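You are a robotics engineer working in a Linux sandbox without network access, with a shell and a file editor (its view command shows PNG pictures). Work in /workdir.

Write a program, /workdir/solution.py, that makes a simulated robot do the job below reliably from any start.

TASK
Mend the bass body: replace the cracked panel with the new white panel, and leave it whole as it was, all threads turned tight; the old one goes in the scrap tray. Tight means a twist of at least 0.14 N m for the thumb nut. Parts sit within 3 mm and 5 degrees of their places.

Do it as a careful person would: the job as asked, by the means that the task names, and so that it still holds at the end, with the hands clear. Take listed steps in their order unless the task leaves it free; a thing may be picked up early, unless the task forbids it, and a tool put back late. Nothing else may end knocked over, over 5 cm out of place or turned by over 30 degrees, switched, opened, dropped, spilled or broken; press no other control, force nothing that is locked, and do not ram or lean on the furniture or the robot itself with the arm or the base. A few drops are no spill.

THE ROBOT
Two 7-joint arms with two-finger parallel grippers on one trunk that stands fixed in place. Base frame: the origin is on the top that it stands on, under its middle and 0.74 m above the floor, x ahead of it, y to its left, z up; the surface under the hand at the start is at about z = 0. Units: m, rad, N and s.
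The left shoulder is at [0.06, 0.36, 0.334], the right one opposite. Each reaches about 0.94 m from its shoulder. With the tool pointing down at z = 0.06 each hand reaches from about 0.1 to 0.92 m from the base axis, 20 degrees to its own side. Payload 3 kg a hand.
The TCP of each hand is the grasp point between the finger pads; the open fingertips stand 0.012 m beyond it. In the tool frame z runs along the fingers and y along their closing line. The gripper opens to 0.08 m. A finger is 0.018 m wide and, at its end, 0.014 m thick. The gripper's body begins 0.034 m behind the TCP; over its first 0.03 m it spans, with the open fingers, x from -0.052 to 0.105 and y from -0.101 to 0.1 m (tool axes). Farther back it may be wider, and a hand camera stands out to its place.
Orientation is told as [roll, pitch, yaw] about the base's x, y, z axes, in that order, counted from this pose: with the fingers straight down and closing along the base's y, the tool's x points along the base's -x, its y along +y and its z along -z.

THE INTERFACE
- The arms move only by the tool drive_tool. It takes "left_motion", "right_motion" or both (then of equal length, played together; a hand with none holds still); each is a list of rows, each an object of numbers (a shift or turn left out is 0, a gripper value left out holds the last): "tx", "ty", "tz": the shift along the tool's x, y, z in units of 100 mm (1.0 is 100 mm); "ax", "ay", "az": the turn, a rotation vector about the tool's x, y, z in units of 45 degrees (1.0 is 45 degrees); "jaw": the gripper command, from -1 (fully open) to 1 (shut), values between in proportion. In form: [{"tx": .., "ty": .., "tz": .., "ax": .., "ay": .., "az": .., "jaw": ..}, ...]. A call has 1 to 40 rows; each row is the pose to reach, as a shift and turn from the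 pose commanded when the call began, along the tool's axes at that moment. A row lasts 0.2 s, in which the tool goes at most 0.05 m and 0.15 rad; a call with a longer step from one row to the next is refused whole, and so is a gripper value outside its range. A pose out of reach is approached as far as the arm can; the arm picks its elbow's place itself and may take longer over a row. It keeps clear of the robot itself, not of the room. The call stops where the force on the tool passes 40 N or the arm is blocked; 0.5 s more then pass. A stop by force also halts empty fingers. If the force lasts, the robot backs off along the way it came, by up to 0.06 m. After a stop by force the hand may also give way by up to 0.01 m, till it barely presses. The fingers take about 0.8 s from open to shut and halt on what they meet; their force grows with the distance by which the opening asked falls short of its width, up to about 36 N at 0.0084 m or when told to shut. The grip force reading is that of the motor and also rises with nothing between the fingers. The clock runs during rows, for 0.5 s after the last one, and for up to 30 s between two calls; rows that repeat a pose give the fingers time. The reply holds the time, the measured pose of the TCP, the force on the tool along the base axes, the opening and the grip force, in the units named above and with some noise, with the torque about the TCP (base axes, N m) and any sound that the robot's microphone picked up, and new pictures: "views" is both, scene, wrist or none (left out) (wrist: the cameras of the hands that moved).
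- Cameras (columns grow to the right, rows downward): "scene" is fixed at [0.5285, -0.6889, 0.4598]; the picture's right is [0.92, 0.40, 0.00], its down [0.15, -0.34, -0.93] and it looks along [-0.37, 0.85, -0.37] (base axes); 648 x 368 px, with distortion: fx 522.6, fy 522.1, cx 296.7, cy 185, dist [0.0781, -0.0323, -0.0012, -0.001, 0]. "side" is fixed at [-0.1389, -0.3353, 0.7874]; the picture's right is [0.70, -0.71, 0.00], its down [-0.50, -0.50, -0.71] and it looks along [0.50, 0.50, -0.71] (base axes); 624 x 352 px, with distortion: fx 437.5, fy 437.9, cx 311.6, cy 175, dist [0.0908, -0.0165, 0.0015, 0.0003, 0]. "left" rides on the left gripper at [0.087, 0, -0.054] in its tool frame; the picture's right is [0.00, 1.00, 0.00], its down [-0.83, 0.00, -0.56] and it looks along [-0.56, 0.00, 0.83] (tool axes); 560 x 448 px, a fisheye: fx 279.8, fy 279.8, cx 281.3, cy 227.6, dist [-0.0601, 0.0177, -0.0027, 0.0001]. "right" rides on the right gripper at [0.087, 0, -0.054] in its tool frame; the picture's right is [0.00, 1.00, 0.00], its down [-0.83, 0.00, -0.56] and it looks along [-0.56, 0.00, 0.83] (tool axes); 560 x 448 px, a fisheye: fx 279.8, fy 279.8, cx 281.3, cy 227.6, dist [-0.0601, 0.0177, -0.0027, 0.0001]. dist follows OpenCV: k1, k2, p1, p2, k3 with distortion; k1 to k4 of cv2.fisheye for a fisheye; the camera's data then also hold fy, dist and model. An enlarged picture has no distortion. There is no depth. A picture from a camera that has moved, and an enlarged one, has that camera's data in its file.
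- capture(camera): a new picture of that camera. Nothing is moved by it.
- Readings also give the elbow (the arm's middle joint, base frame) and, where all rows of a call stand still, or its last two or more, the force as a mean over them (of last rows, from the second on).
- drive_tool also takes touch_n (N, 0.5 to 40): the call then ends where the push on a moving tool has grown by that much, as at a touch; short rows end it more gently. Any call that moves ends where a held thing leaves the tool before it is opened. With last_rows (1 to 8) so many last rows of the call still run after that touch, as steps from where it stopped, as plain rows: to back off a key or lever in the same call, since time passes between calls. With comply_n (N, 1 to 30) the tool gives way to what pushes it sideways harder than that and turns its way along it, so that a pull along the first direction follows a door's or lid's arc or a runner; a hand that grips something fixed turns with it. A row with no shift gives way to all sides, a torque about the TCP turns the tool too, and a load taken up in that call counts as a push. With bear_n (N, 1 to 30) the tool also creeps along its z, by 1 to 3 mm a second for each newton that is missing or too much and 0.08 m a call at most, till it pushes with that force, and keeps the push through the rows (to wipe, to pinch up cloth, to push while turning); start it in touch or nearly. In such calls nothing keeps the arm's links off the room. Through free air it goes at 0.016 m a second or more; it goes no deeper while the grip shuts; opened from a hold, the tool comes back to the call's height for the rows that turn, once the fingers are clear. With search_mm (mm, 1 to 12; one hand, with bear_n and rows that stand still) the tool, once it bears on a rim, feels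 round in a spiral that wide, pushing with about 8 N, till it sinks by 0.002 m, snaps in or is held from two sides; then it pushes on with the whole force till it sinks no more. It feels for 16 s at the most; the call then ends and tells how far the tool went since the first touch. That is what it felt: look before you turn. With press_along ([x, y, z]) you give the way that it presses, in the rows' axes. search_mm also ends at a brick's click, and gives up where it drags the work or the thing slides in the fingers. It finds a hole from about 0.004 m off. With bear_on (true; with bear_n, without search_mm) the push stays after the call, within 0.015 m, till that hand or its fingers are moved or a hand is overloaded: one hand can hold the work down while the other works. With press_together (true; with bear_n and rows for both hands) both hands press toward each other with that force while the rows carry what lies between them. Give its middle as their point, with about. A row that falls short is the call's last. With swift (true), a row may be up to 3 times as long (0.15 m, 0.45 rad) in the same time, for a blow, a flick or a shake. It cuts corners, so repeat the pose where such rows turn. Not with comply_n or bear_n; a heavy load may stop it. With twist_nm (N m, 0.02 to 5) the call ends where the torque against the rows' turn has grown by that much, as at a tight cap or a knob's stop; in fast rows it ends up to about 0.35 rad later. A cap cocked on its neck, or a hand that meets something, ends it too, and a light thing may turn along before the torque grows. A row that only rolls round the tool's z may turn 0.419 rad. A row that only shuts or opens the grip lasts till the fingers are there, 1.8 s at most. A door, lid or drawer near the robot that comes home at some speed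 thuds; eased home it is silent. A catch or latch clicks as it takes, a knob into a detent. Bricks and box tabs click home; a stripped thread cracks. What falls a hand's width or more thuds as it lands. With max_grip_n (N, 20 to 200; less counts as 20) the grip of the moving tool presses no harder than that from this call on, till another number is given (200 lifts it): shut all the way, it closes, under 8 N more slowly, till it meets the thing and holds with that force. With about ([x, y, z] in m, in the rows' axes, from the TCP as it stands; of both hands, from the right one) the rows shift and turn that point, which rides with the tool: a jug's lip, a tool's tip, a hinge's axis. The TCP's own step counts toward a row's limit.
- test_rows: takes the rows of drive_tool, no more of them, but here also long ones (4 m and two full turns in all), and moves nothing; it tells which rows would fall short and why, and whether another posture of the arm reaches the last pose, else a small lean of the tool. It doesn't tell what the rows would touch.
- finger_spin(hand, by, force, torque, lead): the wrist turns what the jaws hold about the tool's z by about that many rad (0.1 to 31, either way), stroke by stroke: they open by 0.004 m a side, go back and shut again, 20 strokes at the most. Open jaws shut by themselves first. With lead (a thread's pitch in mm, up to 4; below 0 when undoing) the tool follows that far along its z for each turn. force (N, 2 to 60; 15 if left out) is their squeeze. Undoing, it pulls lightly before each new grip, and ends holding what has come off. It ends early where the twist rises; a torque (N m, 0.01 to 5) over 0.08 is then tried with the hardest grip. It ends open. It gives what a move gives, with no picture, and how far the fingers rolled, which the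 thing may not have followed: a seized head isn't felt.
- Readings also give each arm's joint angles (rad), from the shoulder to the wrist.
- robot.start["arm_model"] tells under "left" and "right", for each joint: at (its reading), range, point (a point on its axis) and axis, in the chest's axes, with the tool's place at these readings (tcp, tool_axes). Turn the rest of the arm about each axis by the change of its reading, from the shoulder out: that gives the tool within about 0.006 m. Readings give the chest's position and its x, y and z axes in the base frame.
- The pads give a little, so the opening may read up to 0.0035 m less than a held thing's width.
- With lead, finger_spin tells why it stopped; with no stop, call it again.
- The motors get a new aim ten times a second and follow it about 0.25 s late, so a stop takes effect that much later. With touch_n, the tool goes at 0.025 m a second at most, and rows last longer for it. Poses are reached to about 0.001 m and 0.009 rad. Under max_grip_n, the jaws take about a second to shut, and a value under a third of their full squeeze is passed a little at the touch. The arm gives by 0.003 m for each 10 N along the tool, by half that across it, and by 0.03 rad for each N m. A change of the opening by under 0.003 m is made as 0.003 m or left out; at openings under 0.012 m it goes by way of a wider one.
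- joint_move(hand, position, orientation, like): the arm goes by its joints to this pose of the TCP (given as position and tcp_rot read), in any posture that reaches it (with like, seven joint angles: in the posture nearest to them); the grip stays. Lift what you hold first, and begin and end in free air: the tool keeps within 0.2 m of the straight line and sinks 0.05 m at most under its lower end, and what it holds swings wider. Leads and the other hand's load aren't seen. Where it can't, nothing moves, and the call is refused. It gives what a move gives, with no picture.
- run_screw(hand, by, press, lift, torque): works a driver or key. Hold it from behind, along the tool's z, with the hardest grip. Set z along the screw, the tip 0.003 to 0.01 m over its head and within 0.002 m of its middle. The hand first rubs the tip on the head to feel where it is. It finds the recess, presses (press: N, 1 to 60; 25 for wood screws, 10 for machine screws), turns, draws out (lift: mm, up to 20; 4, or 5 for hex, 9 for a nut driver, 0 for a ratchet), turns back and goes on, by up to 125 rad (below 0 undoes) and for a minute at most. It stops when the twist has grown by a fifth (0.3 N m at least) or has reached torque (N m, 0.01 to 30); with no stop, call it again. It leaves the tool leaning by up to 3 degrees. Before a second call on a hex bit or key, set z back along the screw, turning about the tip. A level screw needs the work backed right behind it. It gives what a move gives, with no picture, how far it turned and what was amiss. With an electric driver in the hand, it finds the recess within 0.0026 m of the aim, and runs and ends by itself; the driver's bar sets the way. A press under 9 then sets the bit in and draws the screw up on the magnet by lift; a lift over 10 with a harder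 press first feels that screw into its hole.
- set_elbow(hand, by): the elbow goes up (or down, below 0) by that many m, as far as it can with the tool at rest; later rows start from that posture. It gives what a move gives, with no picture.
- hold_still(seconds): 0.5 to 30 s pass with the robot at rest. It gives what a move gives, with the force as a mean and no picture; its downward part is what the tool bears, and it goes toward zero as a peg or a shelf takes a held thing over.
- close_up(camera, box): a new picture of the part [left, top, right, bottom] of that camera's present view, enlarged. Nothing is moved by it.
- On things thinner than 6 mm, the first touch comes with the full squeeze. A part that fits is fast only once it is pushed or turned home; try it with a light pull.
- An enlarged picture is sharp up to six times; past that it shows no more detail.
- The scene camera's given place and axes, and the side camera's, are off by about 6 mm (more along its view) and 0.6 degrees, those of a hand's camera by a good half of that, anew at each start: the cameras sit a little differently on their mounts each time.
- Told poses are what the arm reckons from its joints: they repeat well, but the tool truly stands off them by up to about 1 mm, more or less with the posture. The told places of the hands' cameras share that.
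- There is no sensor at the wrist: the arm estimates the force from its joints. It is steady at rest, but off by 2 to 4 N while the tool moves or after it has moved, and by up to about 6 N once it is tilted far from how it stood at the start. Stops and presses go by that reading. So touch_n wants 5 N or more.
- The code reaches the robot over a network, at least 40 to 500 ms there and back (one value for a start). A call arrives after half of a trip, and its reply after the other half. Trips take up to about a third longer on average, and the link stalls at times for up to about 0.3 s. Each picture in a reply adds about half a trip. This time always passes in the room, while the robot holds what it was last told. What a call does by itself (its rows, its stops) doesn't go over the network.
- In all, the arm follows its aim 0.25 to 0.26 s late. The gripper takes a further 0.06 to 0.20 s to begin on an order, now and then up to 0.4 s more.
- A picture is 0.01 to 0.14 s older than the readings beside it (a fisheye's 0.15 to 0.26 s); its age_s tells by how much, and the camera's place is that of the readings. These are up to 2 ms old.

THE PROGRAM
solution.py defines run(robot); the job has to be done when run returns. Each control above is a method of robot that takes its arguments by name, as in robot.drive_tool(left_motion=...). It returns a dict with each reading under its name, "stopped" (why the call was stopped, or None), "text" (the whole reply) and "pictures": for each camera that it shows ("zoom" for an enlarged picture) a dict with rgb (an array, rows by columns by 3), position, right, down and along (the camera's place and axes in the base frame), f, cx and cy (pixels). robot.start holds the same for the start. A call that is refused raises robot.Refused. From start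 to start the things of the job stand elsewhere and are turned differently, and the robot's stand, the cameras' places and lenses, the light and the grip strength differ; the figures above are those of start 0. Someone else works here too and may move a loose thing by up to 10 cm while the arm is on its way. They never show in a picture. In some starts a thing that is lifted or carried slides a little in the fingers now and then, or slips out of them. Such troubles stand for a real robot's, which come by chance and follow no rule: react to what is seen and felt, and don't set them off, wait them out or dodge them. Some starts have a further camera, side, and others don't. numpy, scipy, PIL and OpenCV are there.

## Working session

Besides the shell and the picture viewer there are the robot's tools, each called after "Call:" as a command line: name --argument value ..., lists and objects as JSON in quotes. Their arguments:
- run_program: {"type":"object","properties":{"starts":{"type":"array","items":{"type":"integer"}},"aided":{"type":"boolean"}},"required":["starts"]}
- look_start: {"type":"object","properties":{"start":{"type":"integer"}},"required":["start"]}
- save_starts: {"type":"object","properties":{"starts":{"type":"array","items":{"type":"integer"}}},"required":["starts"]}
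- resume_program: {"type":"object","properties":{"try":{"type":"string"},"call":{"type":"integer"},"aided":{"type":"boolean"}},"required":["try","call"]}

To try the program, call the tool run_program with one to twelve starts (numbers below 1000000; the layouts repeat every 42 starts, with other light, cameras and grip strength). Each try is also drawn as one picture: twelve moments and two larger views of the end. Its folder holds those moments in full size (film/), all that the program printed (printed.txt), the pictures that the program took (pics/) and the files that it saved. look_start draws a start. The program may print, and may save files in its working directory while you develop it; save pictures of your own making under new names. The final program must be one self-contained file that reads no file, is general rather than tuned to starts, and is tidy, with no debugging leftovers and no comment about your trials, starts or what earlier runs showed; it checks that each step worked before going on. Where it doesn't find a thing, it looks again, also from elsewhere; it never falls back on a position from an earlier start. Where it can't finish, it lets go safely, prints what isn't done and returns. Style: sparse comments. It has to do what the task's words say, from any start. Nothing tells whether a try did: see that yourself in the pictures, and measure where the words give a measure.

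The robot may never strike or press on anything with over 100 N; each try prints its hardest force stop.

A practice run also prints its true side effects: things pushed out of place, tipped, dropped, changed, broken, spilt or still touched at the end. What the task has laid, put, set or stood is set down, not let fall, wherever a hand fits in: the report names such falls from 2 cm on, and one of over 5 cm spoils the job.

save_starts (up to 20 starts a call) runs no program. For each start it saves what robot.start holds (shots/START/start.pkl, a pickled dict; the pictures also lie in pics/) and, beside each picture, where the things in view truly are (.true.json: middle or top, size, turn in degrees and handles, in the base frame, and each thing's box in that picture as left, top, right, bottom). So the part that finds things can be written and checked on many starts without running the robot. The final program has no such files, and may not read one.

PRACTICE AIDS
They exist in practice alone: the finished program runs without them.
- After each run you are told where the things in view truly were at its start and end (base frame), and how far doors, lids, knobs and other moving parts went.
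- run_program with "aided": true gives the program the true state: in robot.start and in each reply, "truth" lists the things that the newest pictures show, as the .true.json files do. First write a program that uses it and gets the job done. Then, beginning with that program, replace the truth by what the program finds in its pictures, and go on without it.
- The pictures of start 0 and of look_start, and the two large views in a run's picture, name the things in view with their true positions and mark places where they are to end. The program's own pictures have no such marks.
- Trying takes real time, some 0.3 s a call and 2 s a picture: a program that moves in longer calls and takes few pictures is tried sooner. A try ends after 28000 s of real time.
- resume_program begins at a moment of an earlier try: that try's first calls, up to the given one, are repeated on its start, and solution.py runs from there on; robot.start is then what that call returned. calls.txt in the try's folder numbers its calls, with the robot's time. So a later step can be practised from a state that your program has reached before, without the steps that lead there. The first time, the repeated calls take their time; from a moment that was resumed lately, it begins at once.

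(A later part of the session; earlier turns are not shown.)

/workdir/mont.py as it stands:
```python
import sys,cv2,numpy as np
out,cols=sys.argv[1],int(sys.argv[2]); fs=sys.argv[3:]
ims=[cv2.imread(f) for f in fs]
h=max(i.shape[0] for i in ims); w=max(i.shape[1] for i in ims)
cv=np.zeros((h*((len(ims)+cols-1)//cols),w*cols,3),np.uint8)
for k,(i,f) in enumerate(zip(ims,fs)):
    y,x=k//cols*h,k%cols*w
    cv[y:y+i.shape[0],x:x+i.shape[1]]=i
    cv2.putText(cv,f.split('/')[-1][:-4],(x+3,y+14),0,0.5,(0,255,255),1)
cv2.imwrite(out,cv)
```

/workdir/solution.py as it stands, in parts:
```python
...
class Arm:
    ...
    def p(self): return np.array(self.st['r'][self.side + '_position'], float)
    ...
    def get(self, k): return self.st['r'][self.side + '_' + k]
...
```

```bash
cd /workdir; cat dev/kin.py; ls runs/015_start0 runs/015_start0/pics; cat runs/015_start0/pics/003_left.json; cat runs/015_start0/printed.txt | head -50
```

```text
import numpy as np, pickle
from scipy.spatial.transform import Rotation as Rot
from scipy.optimize import least_squares
R0=np.diag([-1.,1,-1])
def rot(yaw=0,pitch=0,roll=0): return Rot.from_euler('xyz',[roll,pitch,yaw]).as_matrix()@R0
S=pickle.load(open('/workdir/shots/0/start.pkl','rb'))
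def fk(side,q,pts=False):
    m=S['arm_model'][side]; R=np.eye(3); t=np.array([0,0,0.334]); P=[]
    for i in range(7):
        a=np.array(m['axis'][i]); a/=np.linalg.norm(a); p=np.array(m['point'][i])
        P.append(R@p+t)
        Ri=Rot.from_rotvec(a*(q[i]-m['at'][i])).as_matrix()
        t=t+R@(p-Ri@p); R=R@Ri
    out=R@np.array(m['tcp'])+t, R@np.array(m['tool_axes']).T
    return (out+(P,)) if pts else out
def ik(side,p,R,q0=None,w=0.002):
    m=S['arm_model'][side]; q0=np.array(m['at'] if q0 is None else q0); lo,hi=np.array(m['range']).T
    def f(q):
        a,b=fk(side,q); return np.r_[a-p,0.3*Rot.from_matrix(R.T@b).as_rotvec(),w*(q-q0)]
    r=least_squares(f,np.clip(q0,lo+1e-3,hi-1e-3),bounds=(lo,hi))
    return r.x,np.linalg.norm(r.fun[:6])
if __name__=='__main__':
    np.set_printoptions(precision=2,suppress=True,linewidth=200)
    for p in [(0.254,-0.163,0.057),(0.204,-0.113,0.057),(0.204,-0.113,0.09),(0.204,-0.113,0.15),(0.254,-0.163,0.10),(0.254,-0.163,0.15),(0.254,-0.163,0.2),(0.254,-0.139,0.1),(0.173,0.175,0.02),(0.173,0.225,0.02),(0.4,0.333,0.02),(0.45,0.4,0.02)]:
        d=np.arctan2(p[1]+0.36,p[0]-0.06)
        q,e=ik('right',np.array(p),rot(np.pi/2),[d,0,0,2.5,0,0.8,d-np.pi/2]); print('R',p,q,round(e*1000,1),fk('right',q,True)[2][3])
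    for p in [(0.304,-0.235,0.06),(0.204,-0.185,0.06),(0.254,0.059,0.06),(0.204,0.009,0.06),(0.524,-0.24,0.06),(0.524,-0.24,0.2)]:
        d=-np.arctan2(p[1]-0.36,p[0]-0.06)
        q,e=ik('left',np.array(p),rot(-np.pi/2),[d,0,0,2.5,0,0.8,d-np.pi/2]); print('L',p,q,round(e*1000,1),fk('left',q,True)[2][3])
runs/015_start0:
calls.txt
film
film.png
pics
printed.txt
solution.py

runs/015_start0/pics:
000_left.json
000_left.png
000_right.json
000_right.png
000_scene.json
000_scene.png
000_side.json
000_side.png
003_left.json
003_left.png
005_left.json
005_left.png
006_zoom.json
006_zoom.png
007_left.json
007_left.png
009_left.json
009_left.png
011_left.json
011_left.png
012_left.json
012_left.png
014_left.json
014_left.png
018_right.json
018_right.png
021_right.json
021_right.png
022_right.json
022_right.png
024_right.json
024_right.png
026_right.json
026_right.png
{"position": [0.3, 0.0365, 0.3537], "right": [1.0, -0.0016, 0.0005], "down": [-0.0017, -0.8298, 0.558], "along": [-0.0004, -0.558, -0.8298], "f": 279.8, "cx": 281.3, "cy": 227.6, "fy": 279.8, "dist": [-0.0601, 0.0177, -0.0027, 0.0001], "model": "fisheye", "age_s": 0.223}drive_tool right t 2.8 p [0.4501, -0.4804, 0.3501] rot [0.0, 0.0, 0.0] F [0.2, 2.0, 0.2] M [-0.2, 0.16, 0.09] op 0.0801 0.1 stop None []
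drive_tool left t 4.5 p [0.5654, 0.1581, 0.3499] rot [0.0, 0.0, 0.0] F [-1.4, -1.0, 0.3] M [0.14, -0.13, -0.03] op 0.0801 0.1 stop None []
drive_tool left t 8.3 p [0.3, -0.05, 0.3] rot [0.001, 0.005, -1.572] F [0.5, -1.1, -0.1] M [0.16, -0.09, -0.01] op 0.0801 0.0 stop None []
drive_tool left t 10.7 p [0.2544, -0.1137, 0.1508] rot [-0.002, -0.007, -1.572] F [-1.3, 0.4, 1.0] M [-0.09, -0.21, -0.03] op 0.0801 0.1 stop None []
drive_tool left t 15.3 p [0.2541, -0.1135, 0.15] rot [0.002, 0.002, 0.002] F [0.0, -0.3, -0.1] M [0.03, 0.05, -0.06] op 0.0801 0.0 stop None []
drive_tool left t 21.6 p [0.2533, -0.113, 0.1499] rot [0.0, 0.003, 3.14] F [-0.5, 0.7, -0.6] M [-0.03, -0.16, -0.01] op 0.0801 0.0 stop None []
drive_tool left t 24.7 p [0.2543, -0.1126, 0.1499] rot [0.0, 0.0, 2.084] F [-1.2, -0.1, -0.9] M [-0.1, -0.16, -0.09] op 0.0801 0.1 stop None []
drive_tool left t 30.3 p [0.254, -0.2031, 0.1298] rot [0.0, 0.0, -1.569] F [-1.0, 0.8, -0.2] M [-0.14, -0.2, -0.01] op 0.0801 0.1 stop None []
drive_tool left t 32.6 p [0.3841, -0.113, 0.1603] rot [0.0, 0.0, -1.571] F [-1.0, 1.2, -0.4] M [-0.11, -0.09, -0.05] op 0.0801 0.0 stop None []
drive_tool left t 35.6 p [0.33, 0.0996, 0.3499] rot [0.001, 0.0, -1.004] F [-0.1, -0.4, -0.4] M [-0.04, -0.04, 0.03] op 0.0801 0.1 stop None []
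drive_tool left t 39.2 p [0.3982, 0.5508, 0.3795] rot [-0.004, -0.002, 0.002] F [-0.7, -0.5, -1.0] M [0.1, -0.05, -0.15] op 0.0801 0.1 stop None []
drive_tool right t 44.0 p [0.33, 0.1505, 0.3193] rot [0.0, 0.003, 1.569] F [-0.4, 1.2, -0.4] M [-0.23, -0.04, 0.19] op 0.0801 0.0 stop None []
drive_tool right t 46.8 p [0.2946, -0.0728, 0.22] rot [-0.002, -0.002, 1.571] F [1.0, -0.2, -1.1] M [0.0, 0.28, 0.13] op 0.0801 0.1 stop None []
drive_tool right t 48.4 p [0.2934, -0.0734, 0.1605] rot [-0.002, -0.002, 1.569] F [0.7, 0.5, 0.2] M [-0.06, -0.01, 0.23] op 0.0801 0.1 stop None []
drive_tool right t 52.4 p [0.294, -0.0728, 0.1591] rot [0.0, 0.0, 0.002] F [-0.4, 1.0, -0.9] M [-0.11, 0.0, 0.12] op 0.0801 0.1 stop None []
drive_tool right t 58.8 p [0.2942, -0.0728, 0.16] rot [0.002, 0.0, -3.14] F [-0.9, 0.2, 0.3] M [-0.14, -0.14, 0.17] op 0.0801 0.2 stop None []
drive_tool right t 62.7 p [0.2946, 0.0863, 0.2003] rot [0.005, 0.0, 1.573] F [-0.5, 1.7, 0.5] M [-0.14, -0.17, 0.22] op 0.0801 0.1 stop None []
```

```bash
cd /workdir; d=runs/015_start0/pics; python3 mont.py v/m.png 3 $d/003_left.png $d/005_left.png $d/007_left.png $d/012_left.png $d/018_right.png $d/021_right.png
```

```text
(no output)
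```

View /workdir/v/m.png

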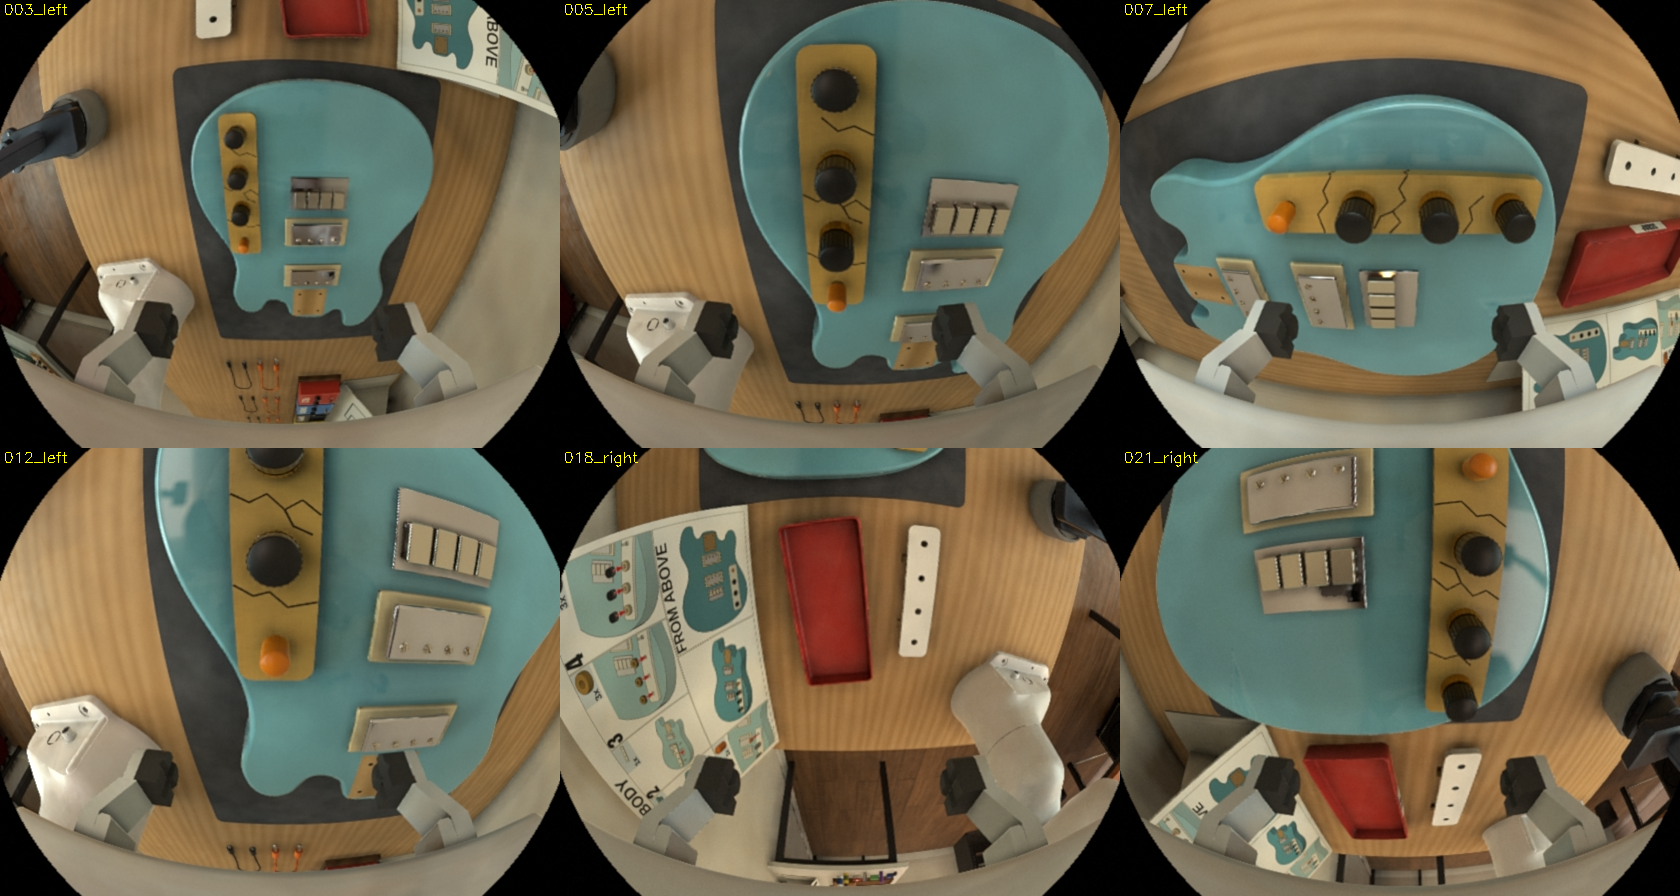

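```bash
cd /workdir; fs=""; for s in 3 7 10 13 29; do fs="$fs runs/015_start$s/pics/005_left.png"; done; for s in 3 7 10 13 29; do fs="$fs runs/015_start$s/pics/018_right.png"; done; python3 mont.py v/m.png 5 $fs; python3 -c "
import cv2
i=cv2.imread('v/m.png'); cv2.imwrite('v/m.png',cv2.resize(i,None,fx=0.65,fy=0.65,interpolation=cv2.INTER_AREA))"
```

```text
(no output)
```

View /workdir/v/m.png

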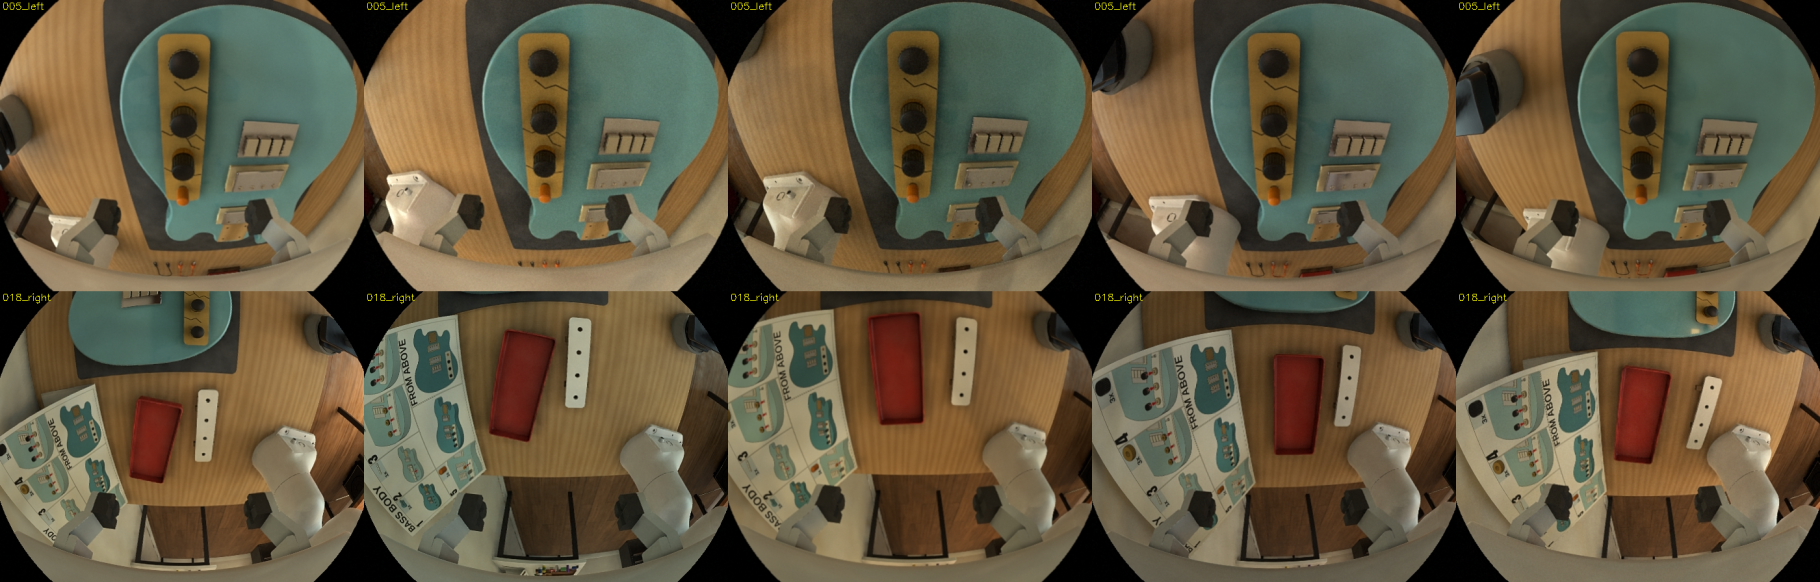

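```bash
cd /workdir; cat lay.py | head -30; python3 lay.py | head -50
```

```text
import json,glob,pickle
for s in range(46):
    T={}
    for c in ['scene','side','left','right']:
        try: d=json.load(open(f'shots/{s}/pics/000_{c}.true.json'))
        except: continue
        for t in d['things']:
            if 'centre' in t: T[(t['name'],tuple(t['centre']))]=t
    d=pickle.load(open(f'shots/{s}/start.pkl','rb'))
    o=f"{s:2d} {len(d['pictures'])}"
    for n in ('bass body','white panel','scrap tray','leaflet'):
        for k,t in T.items():
            if k[0]==n: o+=f" |{n[:4]} {t['centre'][0]:.3f} {t['centre'][1]:.3f} {t['yaw']:.0f}"
    o+=' '+str([(k[0],k[1]) for k in T if k[0] not in ('bass body','white panel','cracked panel','scrap tray','leaflet','switch tip','thumb nut','dome knob')])
    print(o)
 0 4 |bass 0.349 -0.190 -90 |whit 0.223 0.175 -90 |scra 0.344 0.195 -84 |leaf 0.546 0.256 -90 []
 1 4 |bass 0.349 -0.190 -90 |whit 0.223 0.175 -90 |scra 0.380 0.199 -88 |leaf 0.563 0.259 -90 []
 2 4 |bass 0.349 -0.190 -90 |whit 0.223 0.175 -90 |scra 0.349 0.208 -90 |leaf 0.556 0.265 -85 []
 3 4 |bass 0.399 -0.090 -90 |whit 0.273 0.275 -90 |scra 0.401 0.322 -104 |leaf 0.618 0.371 -89 []
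 4 4 |bass 0.399 -0.140 -90 |whit 0.270 0.226 -97 |scra 0.431 0.233 -92 |leaf 0.627 0.310 -90 []
 5 4 |bass 0.399 -0.190 -90 |whit 0.273 0.175 -90 |scra 0.392 0.223 -103 |leaf 0.602 0.270 -91 []
 6 4 |bass 0.399 -0.090 -90 |whit 0.273 0.275 -90 |scra 0.395 0.333 -74 |leaf 0.627 0.360 -90 []
 7 4 |bass 0.399 -0.240 -90 |whit 0.273 0.127 -91 |scra 0.393 0.180 -105 |leaf 0.612 0.211 -89 [('patch plug', (0.341, -0.671, 0.007))]
 8 4 |bass 0.349 -0.190 -90 |whit 0.223 0.175 -90 |scra 0.365 0.216 -108 |leaf 0.577 0.260 -90 []
 9 4 |bass 0.349 -0.240 -90 |whit 0.223 0.125 -90 |scra 0.364 0.162 -84 |leaf 0.565 0.209 -88 [('patch plug', (0.291, -0.671, 0.007))]
10 4 |bass 0.349 -0.240 -90 |whit 0.223 0.125 -90 |scra 0.357 0.147 -87 |leaf 0.583 0.209 -89 [('patch plug', (0.291, -0.671, 0.007)), ('patch plug', (0.249, -0.671, 0.007))]
11 4 |bass 0.349 -0.090 -90 |whit 0.223 0.275 -90 |scra 0.314 0.284 -89 |leaf 0.561 0.361 -90 []
12 4 |bass 0.349 -0.190 -90 |whit 0.223 0.175 -90 |scra 0.331 0.189 -83 |leaf 0.559 0.267 -92 []
13 4 |bass 0.299 -0.190 -90 |whit 0.173 0.175 -90 |scra 0.285 0.228 -91 |leaf 0.501 0.266 -87 []
14 4 |bass 0.399 -0.240 -90 |whit 0.273 0.125 -90 |scra 0.406 0.146 -104 |leaf 0.623 0.208 -93 [('patch plug', (0.341, -0.671, 0.007))]
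15 4 |bass 0.349 -0.190 -90 |whit 0.223 0.175 -90 |scra 0.344 0.199 -81 |leaf 0.550 0.262 -87 []
16 4 |bass 0.299 -0.190 -90 |whit 0.173 0.175 -90 |scra 0.306 0.216 -99 |leaf 0.504 0.254 -93 []
17 4 |bass 0.349 -0.190 -90 |whit 0.223 0.175 -90 |scra 0.342 0.200 -86 |leaf 0.545 0.263 -85 []
18 4 |bass 0.349 -0.190 -90 |whit 0.223 0.175 -90 |scra 0.367 0.217 -83 |leaf 0.562 0.257 -89 []
19 4 |bass 0.299 -0.190 -90 |whit 0.173 0.175 -90 |scra 0.265 0.200 -90 |leaf 0.520 0.263 -93 []
20 4 |bass 0.399 -0.140 -90 |whit 0.273 0.225 -90 |scra 0.386 0.269 -76 |leaf 0.624 0.321 -90 []
21 4 |bass 0.349 -0.090 -90 |whit 0.224 0.277 -91 |scra 0.321 0.295 -86 |leaf 0.567 0.367 -93 []
22 4 |bass 0.349 -0.190 -90 |whit 0.223 0.175 -90 |scra 0.330 0.197 -82 |leaf 0.566 0.269 -92 []
23 4 |bass 0.349 -0.190 -90 |whit 0.223 0.175 -90 |scra 0.340 0.231 -96 |leaf 0.555 0.267 -88 []
24 4 |bass 0.349 -0.240 -90 |whit 0.223 0.125 -90 |scra 0.322 0.160 -93 |leaf 0.571 0.213 -89 [('patch plug', (0.291, -0.671, 0.007)), ('patch plug', (0.249, -0.671, 0.007)), ('power plug', (0.207, -0.678, 0.006))]
25 4 |bass 0.399 -0.190 -90 |whit 0.273 0.175 -90 |scra 0.398 0.195 -107 |leaf 0.615 0.254 -95 []
26 4 |bass 0.349 -0.190 -90 |whit 0.223 0.175 -90 |scra 0.329 0.217 -82 |leaf 0.561 0.266 -87 []
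27 4 |bass 0.399 -0.240 -90 |whit 0.273 0.125 -90 |scra 0.397 0.180 -92 |leaf 0.627 0.210 -90 [('patch plug', (0.341, -0.671, 0.007)), ('patch plug', (0.299, -0.671, 0.007))]
28 4 |bass 0.349 -0.240 -90 |whit 0.223 0.125 -90 |scra 0.316 0.131 -90 |leaf 0.558 0.210 -89 [('patch plug', (0.291, -0.671, 0.007))]
29 4 |bass 0.299 -0.140 -90 |whit 0.172 0.241 -96 |scra 0.323 0.256 -98 |leaf 0.514 0.306 -92 []
30 4 |bass 0.349 -0.240 -90 |whit 0.223 0.125 -90 |scra 0.347 0.139 -95 |leaf 0.554 0.217 -92 [('patch plug', (0.291, -0.671, 0.007)), ('patch plug', (0.249, -0.671, 0.007))]
31 4 |bass 0.399 -0.240 -90 |whit 0.273 0.125 -90 |scra 0.426 0.184 -76 |leaf 0.627 0.210 -90 []
32 4 |bass 0.399 -0.090 -90 |whit 0.273 0.275 -90 |scra 0.391 0.329 -100 |leaf 0.604 0.371 -90 []
33 4 |bass 0.399 -0.190 -90 |whit 0.273 0.175 -90 |scra 0.418 0.216 -83 |leaf 0.607 0.260 -89 []
34 4 |bass 0.399 -0.190 -90 |whit 0.273 0.175 -90 |scra 0.422 0.198 -94 |leaf 0.603 0.268 -92 []
35 4 |bass 0.399 -0.240 -90 |whit 0.273 0.125 -90 |scra 0.417 0.148 -88 |leaf 0.602 0.207 -92 []
36 4 |bass 0.349 -0.190 -90 |whit 0.223 0.175 -90 |scra 0.347 0.205 -92 |leaf 0.536 0.260 -87 []
37 4 |bass 0.349 -0.190 -90 |whit 0.218 0.192 -92 |scra 0.342 0.203 -91 |leaf 0.553 0.262 -90 []
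38 4 |bass 0.299 -0.140 -90 |whit 0.173 0.225 -90 |scra 0.341 0.241 -93 |leaf 0.516 0.311 -89 []
39 4 |bass 0.349 -0.190 -90 |whit 0.223 0.175 -90 |leaf 0.558 0.268 -93 []
40 4 |bass 0.349 -0.090 -90 |whit 0.223 0.275 -90 |scra 0.360 0.332 -97 |leaf 0.566 0.361 -93 []
41 4 |bass 0.349 -0.190 -90 |whit 0.223 0.175 -90 |scra 0.341 0.228 -100 |leaf 0.547 0.269 -91 []
42 4 |bass 0.349 -0.190 -90 |whit 0.223 0.175 -90 |scra 0.344 0.196 -84 |leaf 0.546 0.256 -90 []
43 4 |bass 0.349 -0.190 -90 |whit 0.223 0.175 -90 |scra 0.380 0.200 -88 |leaf 0.563 0.259 -90 []
44 4 |bass 0.349 -0.190 -90 |whit 0.223 0.175 -90 |scra 0.349 0.208 -90 |leaf 0.556 0.265 -85 []
45 4 |bass 0.399 -0.090 -90 |whit 0.273 0.275 -90 |scra 0.401 0.322 -104 |leaf 0.618 0.371 -89 []
```

```bash
cd /workdir; d=runs/006_start0/pics; e=runs/007_start0/pics; python3 mont.py v/m.png 4 $d/007_zoom.png $d/022_zoom.png $d/034_zoom.png $d/052_zoom.png $d/063_zoom.png $e/089_zoom.png $e/092_zoom.png $e/093_zoom.png; python3 -c "
import cv2
i=cv2.imread('v/m.png'); print(i.shape); s=1500/i.shape[1]; cv2.imwrite('v/m.png',cv2.resize(i,None,fx=s,fy=s,interpolation=cv2.INTER_AREA))"
```

```text
(1120, 2240, 3)
```

View /workdir/v/m.png

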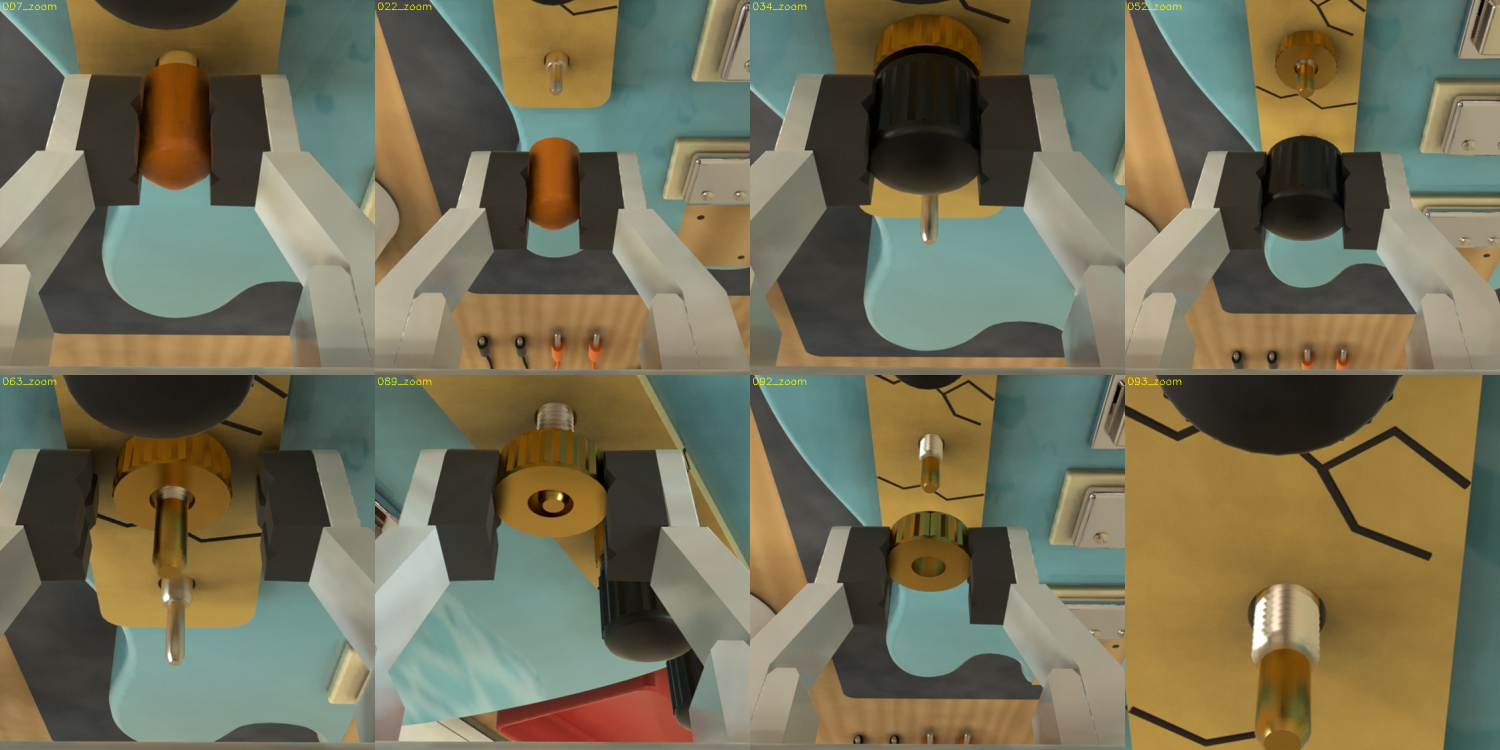

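```bash
cd /workdir; python3 - <<'E'
import pickle,numpy as np
S=pickle.load(open('shots/0/start.pkl','rb'))
for s in ('left','right'):
    print(s, np.round(S['arm_model'][s]['range'],2).tolist())
print([k for k in S])
import json,glob,collections
Z=collections.defaultdict(set)
for f in glob.glob('shots/*/pics/*.true.json'):
    for t in json.load(open(f))['things']:
        if 'centre' in t: Z[t['name']].add((round(t['centre'][2],4),tuple(np.round(t['size'],4))))
for k,v in Z.items(): print(k,list(v)[:6],len(v))
print(json.load(open('shots/0/pics/000_side.true.json'))['things'][:2])
E
cat dev/ex9b.py | head -60; tail -20 runs/015_start0/calls.txt
```

```text
left [[-2.86, 2.86], [-1.73, 1.73], [-2.86, 2.86], [0.1, 3.04], [-2.86, 2.86], [-0.58, 3.12], [-3.65, 2.08]]
right [[-2.86, 2.86], [-1.73, 1.73], [-2.86, 2.86], [0.1, 3.04], [-2.86, 2.86], [-0.58, 3.12], [-3.65, 2.08]]
['stopped', 'text', 'time_s', 'left_position', 'left_tcp_rot', 'left_ft_force', 'left_moment', 'left_opening', 'left_finger_force', 'left_joint angles', 'left_elbow', 'right_position', 'right_tcp_rot', 'right_ft_force', 'right_moment', 'right_opening', 'right_finger_force', 'right_joint angles', 'right_elbow', 'chest position', 'chest axes', 'pictures', 'arm_model']
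white panel [(0.012, (np.float64(0.192), np.float64(0.042), np.float64(0.008)))] 1
thumb nut [(0.056, (np.float64(0.022), np.float64(0.021), np.float64(0.008)))] 1
dome knob [(0.071, (np.float64(0.021), np.float64(0.021), np.float64(0.018)))] 1
switch tip [(0.067, (np.float64(0.014), np.float64(0.014), np.float64(0.02)))] 1
cracked panel [(0.048, (np.float64(0.192), np.float64(0.042), np.float64(0.008)))] 1
leaflet [(0.133, (np.float64(0.42), np.float64(0.193), np.float64(0.265)))] 1
scrap tray [(0.013, (np.float64(0.24), np.float64(0.1), np.float64(0.025)))] 1
bass body [(0.038, (np.float64(0.42), np.float64(0.318), np.float64(0.072)))] 1
patch plug [(0.007, (np.float64(0.014), np.float64(0.014), np.float64(0.072)))] 1
power plug [(0.006, (np.float64(0.012), np.float64(0.012), np.float64(0.046)))] 1
[{'name': 'white panel', 'centre': [0.223, 0.175, 0.012], 'size': [0.192, 0.042, 0.008], 'yaw': -90.0, 'tilt': 0, 'foot_top_z': [0.008, 0.016], 'box': [230, 198, 298, 257]}, {'name': 'thumb nut', 'centre': [0.254, -0.041, 0.056], 'size': [0.022, 0.021, 0.008], 'yaw': -90.0, 'tilt': 0, 'foot_top_z': [0.052, 0.06], 'box': [340, 262, 352, 270]}]
def run(robot):
    st = {'r': robot.start}
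    L, R = Arm(robot, 'left', st), Arm(robot, 'right', st)
    L.call('hold_still', seconds=0.5, quiet=True)
    def nut(r): return [t['yaw'] for t in r.get('truth', []) if t['name'] == 'thumb nut' and abs(t['centre'][1] + 0.137) < 0.01]
    def steps(deg, k):
        o = []
        for i in range(k):
            r = L.call('drive_tool', quiet=True, left_motion=[{'az': deg / 45}] * 4, views='wrist')
            o.append(f"{math.degrees(L.get('tcp_rot')[2]):.0f}/{nut(r)[0]:.0f}:{L.get('moment')[2]:.2f}")
        print(' '.join(o), L.get('position'), L.get('opening'), L.get('ft_force'))
    for yaw, z, kw in ((-1.57 + 0.35, 0.0653, {}), (-1.57, 0.0648, {'max_grip_n': 200})):
        L.grip(0.03, quiet=True)
        L.go([0.2541, -0.1371, z + 0.003], rot(-1.9), hold=1, quiet=True) if kw else turn_to(L, yaw)
        L.go([0.2541, -0.1371, z], rot(yaw), hold=2, quiet=True)
        L.grip(0.0, **kw)
        steps(4, 11)
        steps(-4, 13)
1 2.8 s drive_tool
2 4.5 s drive_tool
3 8.3 s drive_tool
4 10.7 s drive_tool
5 11.2 s close_up
6 15.3 s drive_tool
7 21.6 s drive_tool
8 24.7 s drive_tool
9 30.3 s drive_tool
10 32.6 s drive_tool
11 35.6 s drive_tool
12 39.2 s drive_tool
13 44.0 s drive_tool
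14 46.8 s drive_tool
15 48.4 s drive_tool
16 52.4 s drive_tool
17 58.8 s drive_tool
18 62.7 s drive_tool
```

```bash
cd /workdir; mkdir -p src; cat > src/hand.py <<'E'
import math

import cv2
import numpy as np
from scipy.spatial.transform import Rotation as Rot

DOWN = np.diag([-1.0, 1.0, -1.0])
UP = np.array([0.0, 0.0, 1.0])
QUARTER = math.pi / 2


def spin(angle):
    return Rot.from_rotvec([0, 0, angle]).as_matrix()


def wrap(angle, period=2 * math.pi):
    return (angle + period / 2) % period - period / 2


def at(p, z):
    return np.array([p[0], p[1], z])


class Hand:
    """One arm. Poses are a TCP place, an unwrapped yaw and a lean (rotation vector, base axes)."""

    def __init__(self, robot, side):
        self.robot, self.side, self.reply = robot, side, robot.start

    def read(self, name):
        return np.array(self.reply[f'{self.side}_{name}'], float)

    @property
    def place(self):
        return self.read('position')

    @property
    def axes(self):
        return Rot.from_euler('xyz', self.read('tcp_rot')).as_matrix() @ DOWN

    @property
    def opening(self):
        return float(self.read('opening'))

    @property
    def yaw(self):
        q = self.read('joint angles')
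        rough = (q[6] - q[0] - q[2]) * (1 if self.side == 'left' else -1)
        m = self.axes @ DOWN
        return rough + wrap(math.atan2(m[1, 0] - m[0, 1], m[0, 0] + m[1, 1]) - rough)

    @property
    def lean(self):
        return Rot.from_matrix(self.axes @ DOWN @ spin(-self.yaw)).as_rotvec()

    def call(self, name, **args):
        self.reply = getattr(self.robot, name)(**args)
        trace(self, name, args)  #DEV
        return self.reply

    def drive(self, rows, **args):
        return self.call('drive_tool', **{f'{self.side}_motion': rows}, **args)

    def move(self, place=None, yaw=None, lean=(0, 0, 0), step=0.035, opening=None, rest=0, **args):
        """Go straight to a pose; returns why the move was stopped, or None."""
        p0, yaw0, lean0 = self.place, self.yaw, self.lean
        place = p0 if place is None else np.asarray(place, float)
        yaw = yaw0 if yaw is None else yaw
        lean = np.asarray(lean, float)
        way, tilt = np.linalg.norm(place - p0), np.linalg.norm(lean - lean0)
        n = max(1, math.ceil(way / step), math.ceil((abs(yaw - yaw0) + tilt) / 0.13))
        shares = [i / n for i in range(1, n + 1)] + [1.0] * rest
        while shares:
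            now, axes, rows = self.place, self.axes, []
            while shares and len(rows) < 36:
                s = shares[0]
                if rows and abs(yaw0 + s * (yaw - yaw0) - self.yaw) > 2.9:
                    break
                shares.pop(0)
                aim = Rot.from_rotvec(lean0 + s * (lean - lean0)).as_matrix() @ spin(yaw0 + s * (yaw - yaw0)) @ DOWN
                shift = axes.T @ (p0 + s * (place - p0) - now) * 10
                turn = Rot.from_matrix(axes.T @ aim).as_rotvec() / (math.pi / 4)
                rows.append(dict(zip(('tx', 'ty', 'tz', 'ax', 'ay', 'az'), map(float, (*shift, *turn)))))
                if opening is not None:
                    rows[-1]['jaw'] = 1 - opening / 0.04
            extra = {k: v for k, v in args.items() if k != 'views' or not shares}
            stopped = self.drive(rows, **extra)['stopped']
            if stopped:
                return stopped
        return None

    def settle(self, place, yaw=None, lean=(0, 0, 0), **args):
        """Move, then trim the pose that was reached."""
        yaw = self.yaw if yaw is None else yaw
        stopped = self.move(place, yaw, lean, rest=1, **args)
        for _ in range(2):
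            if stopped or np.linalg.norm(self.place - place) < 0.0003 and abs(self.yaw - yaw) < 0.003:
                break
            stopped = self.move(place, yaw, lean, rest=2)
        return stopped

    def grip(self, opening):
        self.drive([{'jaw': 1 - opening / 0.04}])
        return self.opening

    def roll(self, angle, sink=0.0, **args):
        """Turn about the tool's z (positive tightens) while going along it by sink."""
        n = max(1, math.ceil(abs(angle) / args.pop('step', 0.41)))
        rows = [{'az': angle * i / n / (math.pi / 4), 'tz': sink * 10 * i / n} for i in range(1, n + 1)]
        return self.drive(rows, **args)['stopped']
E
cat > src/dev.py <<'E'

import pickle as _pk
_LOG = open('log.txt', 'w')
_N = [0]
def log(*a):
    _LOG.write(' '.join(str(np.round(x, 4).tolist()) if isinstance(x, (np.ndarray, float, np.floating)) else str(x) for x in a) + '\n'); _LOG.flush()
def trace(h, name, args):
    r = h.reply; _N[0] += 1
    a = {k: v for k, v in args.items() if not k.endswith('motion')}
    heard = [l for l in r['text'].split('\n') if 'heard' in l or 'short' in l]
    log(f"  #{_N[0]} t{r['time_s']} {h.side[0]} {name[:6]}", h.place, round(h.yaw, 3), 'F', h.read('ft_force'), 'Mz', h.read('moment')[2], 'op', h.opening, h.read('finger_force'), a or '', str(r['stopped'] or '')[:110], heard or '')
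def truths(r, name):
    return [t for t in r.get('truth', []) if t.get('name') == name and 'centre' in t]
E
cat > src/aid1.py <<'E'

KIND = {'tip': ('switch tip', 0.014, 0.057, 0.020, 0.0705), 'knob': ('dome knob', 0.021, 0.062, 0.018, 0.0755), 'nut': ('thumb nut', 0.022, 0.052, 0.008, 0.0655)}
LEAD = 0.00125 / (2 * math.pi)

def run(robot):
    L, R = Hand(robot, 'left'), Hand(robot, 'right')
    def look(H):
        r = H.robot.capture(camera=H.side); _N[0] += 1
        return r
    def where(H, name, near):
        r = look(H)
        ts = sorted(truths(r, name), key=lambda t: np.linalg.norm(np.array(t['centre'][:2]) - near[:2]))
        if not ts: log('NOT SEEN', name); return None
        t = ts[0]; c = np.array(t['centre'])
        log('SEE', _N[0], name, c, t['yaw'], t['tilt'], 'in hand', H.axes.T @ (c - H.place))
        return c, math.radians(t['yaw'])
    h = QUARTER
    R.move([0.45, -0.48, 0.35], 0)
    L.move([L.place[0] - 0.05, L.place[1], 0.35], 0)
    L.move([0.30, -0.05, 0.30], -h, rest=2)
    P, a = where(L, 'cracked panel', np.array([0.25, -0.1]))
    spot = lambda u, v: P[:2] + [v, u]
    parts = [('tip', -0.072, spot(0.10, 0.045)), ('knob', -0.024, spot(0.10, 0.095)), ('knob', 0.024, spot(0.10, 0.145)), ('knob', 0.072, spot(0.055, 0.145)),
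             ('nut', -0.024, spot(0.055, 0.095)), ('nut', 0.024, spot(0.01, 0.175)), ('nut', 0.072, spot(-0.035, 0.175))]
    for kind, u, park in parts:
        name, dia, foot, height, gz = KIND[kind]
        post = spot(u, 0)
        L.move(at(post, 0.125), -h, opening=dia + 0.014, rest=2)
        c, _ = where(L, name, post)
        L.settle(at(c, gz + 0.022)); L.settle(at(c, gz), step=0.012)
        yaw = -h
        if kind == 'nut':
            z = gz
            for k in range(11):
                L.roll(L.yaw + 3.7); L.settle(at(c, z), -3.7)
                L.grip(0)
                L.roll(-3.8, -3.8 * LEAD); z = min(z + 3.8 * LEAD, 0.0733)
                if k < 10: L.grip(0.031)
            L.settle(at(c, L.place[2] + 0.0005))
        else:
            L.grip(0)
        where(L, name, post)
        L.move(at(c, gz + 0.035), step=0.005)
        L.move(at(c, gz + 0.035), -h, rest=1)
        where(L, name, post)
        L.move(at(park, gz + 0.035), rest=1)
        where(L, name, park)
        rest = gz - foot + 0.044
        L.move(at(park, rest + 0.004))
        L.move(at(park, rest - 0.003), step=0.002, touch_n=5)
        L.grip(dia + 0.012)
        L.move(at(park, 0.115), rest=2)
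        where(L, name, park)
    L.move([0.33, 0.1, 0.30], -1.0)
    L.move([0.40, 0.55, 0.38], 0)
    R.move([0.33, 0.15, 0.32], h, rest=2)
    T, ta = where(R, 'scrap tray', P)
    W, wa = where(R, 'white panel', P)
    off = next(o for o in (0, 0.024, 0.048) if np.hypot(P[0] - 0.06, P[1] + o + 0.36) > 0.31)
    grasp = lambda c, a: c[:2] + off * np.array([math.cos(a), math.sin(a)])
    near = lambda a: h + wrap(a - h, math.pi)
    R.move(at(grasp(P, h), 0.16), h, opening=0.058, rest=2)
    P, a = where(R, 'cracked panel', P); a = near(a)
    g = grasp(P, a)
    R.settle(at(g, 0.09), a); R.settle(at(g, 0.058), a, step=0.012); R.grip(0)
    where(R, 'cracked panel', P)
    R.move(at(g, 0.095), step=0.005, rest=1)
    where(R, 'cracked panel', P)
    ta = near(ta); g = grasp(T, ta)
    R.move(at([P[0] + 0.03, P[1] + 0.2], 0.095), rest=2)
    where(R, 'cracked panel', P); where(R, 'scrap tray', P)
    R.move(at(g, 0.075), ta, rest=2)
    where(R, 'cracked panel', P); where(R, 'scrap tray', P)
    R.move(at(g, 0.024), step=0.01, touch_n=8)
    R.move(at(g, 0.014), step=0.002, touch_n=5)
    R.grip(0.049)
    R.move(at(g, 0.14), rest=2)
    where(R, 'cracked panel', P)
    R.move(at(grasp(W, near(wa)), 0.14), near(wa), opening=0.058, rest=2)
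    W, wa = where(R, 'white panel', W); wa = near(wa); g = grasp(W, wa)
    R.settle(at(g, 0.05), wa); R.settle(at(g, 0.022), wa, step=0.012); R.grip(0)
    where(R, 'white panel', W)
    R.move(at(g, 0.10), step=0.01, rest=1)
    where(R, 'white panel', W)
    g = grasp(P, a)
    R.settle(at(g, 0.10), a)
    W, wa = where(R, 'white panel', W)
    g = R.place[:2] + P[:2] - W[:2]; ya = R.yaw + a - near(wa)
    R.settle(at(g, 0.088), ya)
    where(R, 'white panel', W)
    R.move(at(g, 0.054), step=0.002, touch_n=6)
    where(R, 'white panel', W)
    R.grip(0.056)
    R.move(at(g, 0.16), rest=2)
    where(R, 'white panel', W)
    R.move([0.35, -0.2, 0.3]); R.move([0.45, -0.48, 0.35], 0)
    L.move([0.33, 0.1, 0.30], -1.0)
    for kind, u, park in parts[::-1]:
        name, dia, foot, height, gz = KIND[kind]
        post = spot(u, 0); rest = gz - foot + 0.044
        L.move(at(park, 0.115), -h, opening=dia + 0.014, rest=2)
        c, _ = where(L, name, park)
        L.settle(at(c, rest + 0.022)); L.settle(at(c, rest), step=0.012); L.grip(0)
        where(L, name, park)
        top = gz - foot + 0.086
        L.move(at(c, top), step=0.015)
        L.settle(at(post, top))
        c, _ = where(L, name, post)
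        g = L.place[:2] + post - c[:2]
        L.settle(at(g, gz - foot + 0.078))
        if kind == 'nut':
            L.move(at(g, 0.070), step=0.002, touch_n=5)
            L.grip(0.031); z = 0.0733
            for k in range(9):
                L.roll(L.yaw - 0.1); L.settle(at(post, z), 0.1)
                L.grip(0)
                L.roll(3.8, 3.8 * LEAD, twist_nm=0.25); z -= 3.8 * LEAD
                L.grip(0.031)
            L.roll(L.yaw + h); L.settle(at(post, z), -h)
            L.call('finger_spin', hand='left', by=20, force=15, torque=0.22, lead=1.25)
            where(L, name, post)
            L.grip(0.035)
        else:
            L.move(at(g, gz - 0.008), step=0.002, touch_n=24)
            L.grip(dia + 0.012)
        L.move(at(post, 0.125), rest=1); L.roll(L.yaw + h)
        where(L, name, post)
    L.move([0.4, 0.1, 0.3])
E
cat src/hand.py src/dev.py src/aid1.py > solution.py
```

```text
(no output)
```

Call:
run_program --starts '[0]' --aided true

```text
start 0: the program ran to its end; ended at 1364 s after 789 calls; force stops 1, the hardest at 40 N; side effects: none; picture: runs/016_start0/film.png
truly, at the start (base frame, m): white panel middle [0.223, 0.175, 0.012], turned -90.0 degrees; thumb nut middle [0.254, -0.041, 0.056], turned -90.0 degrees; dome knob middle [0.254, -0.041, 0.071], turned -90.0 degrees; thumb nut middle [0.254, -0.089, 0.056], turned -90.0 degrees; dome knob middle [0.254, -0.089, 0.071], turned -90.0 degrees; thumb nut middle [0.254, -0.137, 0.056], turned -90.0 degrees; dome knob middle [0.254, -0.137, 0.071], turned -90.0 degrees; switch tip middle [0.254, -0.185, 0.067], turned -90.0 degrees; cracked panel middle [0.254, -0.113, 0.048], turned -90.0 degrees; scrap tray top [0.344, 0.195, 0.004],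 turned -84.0 degrees; leaflet middle [0.546, 0.256, 0.133], turned -90.0 degrees; bass body middle [0.349, -0.19, 0.038], turned -90.0 degrees; scrap tray middle [0.344, 0.195, 0.013], turned -84.0 degrees
truly, at the end (base frame, m): white panel middle [0.252, -0.111, 0.048], turned -90.0 degrees; thumb nut middle [0.253, -0.039, 0.056], turned 43.0 degrees; dome knob middle [0.253, -0.039, 0.071], turned -91.0 degrees; thumb nut middle [0.253, -0.087, 0.056], turned 39.0 degrees; dome knob middle [0.253, -0.087, 0.071], turned -90.0 degrees; thumb nut middle [0.253, -0.135, 0.056], turned 42.0 degrees; dome knob middle [0.253, -0.135, 0.071], turned -90.0 degrees; switch tip middle [0.253, -0.184, 0.074], turned -91.0 degrees; cracked panel middle [0.345, 0.196, 0.008], turned -84.0 degrees; scrap tray top [0.344, 0.196, 0.004], turned -84.0 degrees; leaflet middle [0.546, 0.256, 0.133], turned -90.0 degrees; scrap tray middle [0.344, 0.196, 0.013], turned -84.0 degrees; bass body middle [0.348, -0.188, 0.038], turned -90.0 degrees; patch plug middle [0.291, -0.621, 0.007], turned 132.0 degrees; patch plug middle [0.249, -0.621, 0.007], turned 8.0 degrees; power plug middle [0.207, -0.628, 0.006], turned 8.0 degrees
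```

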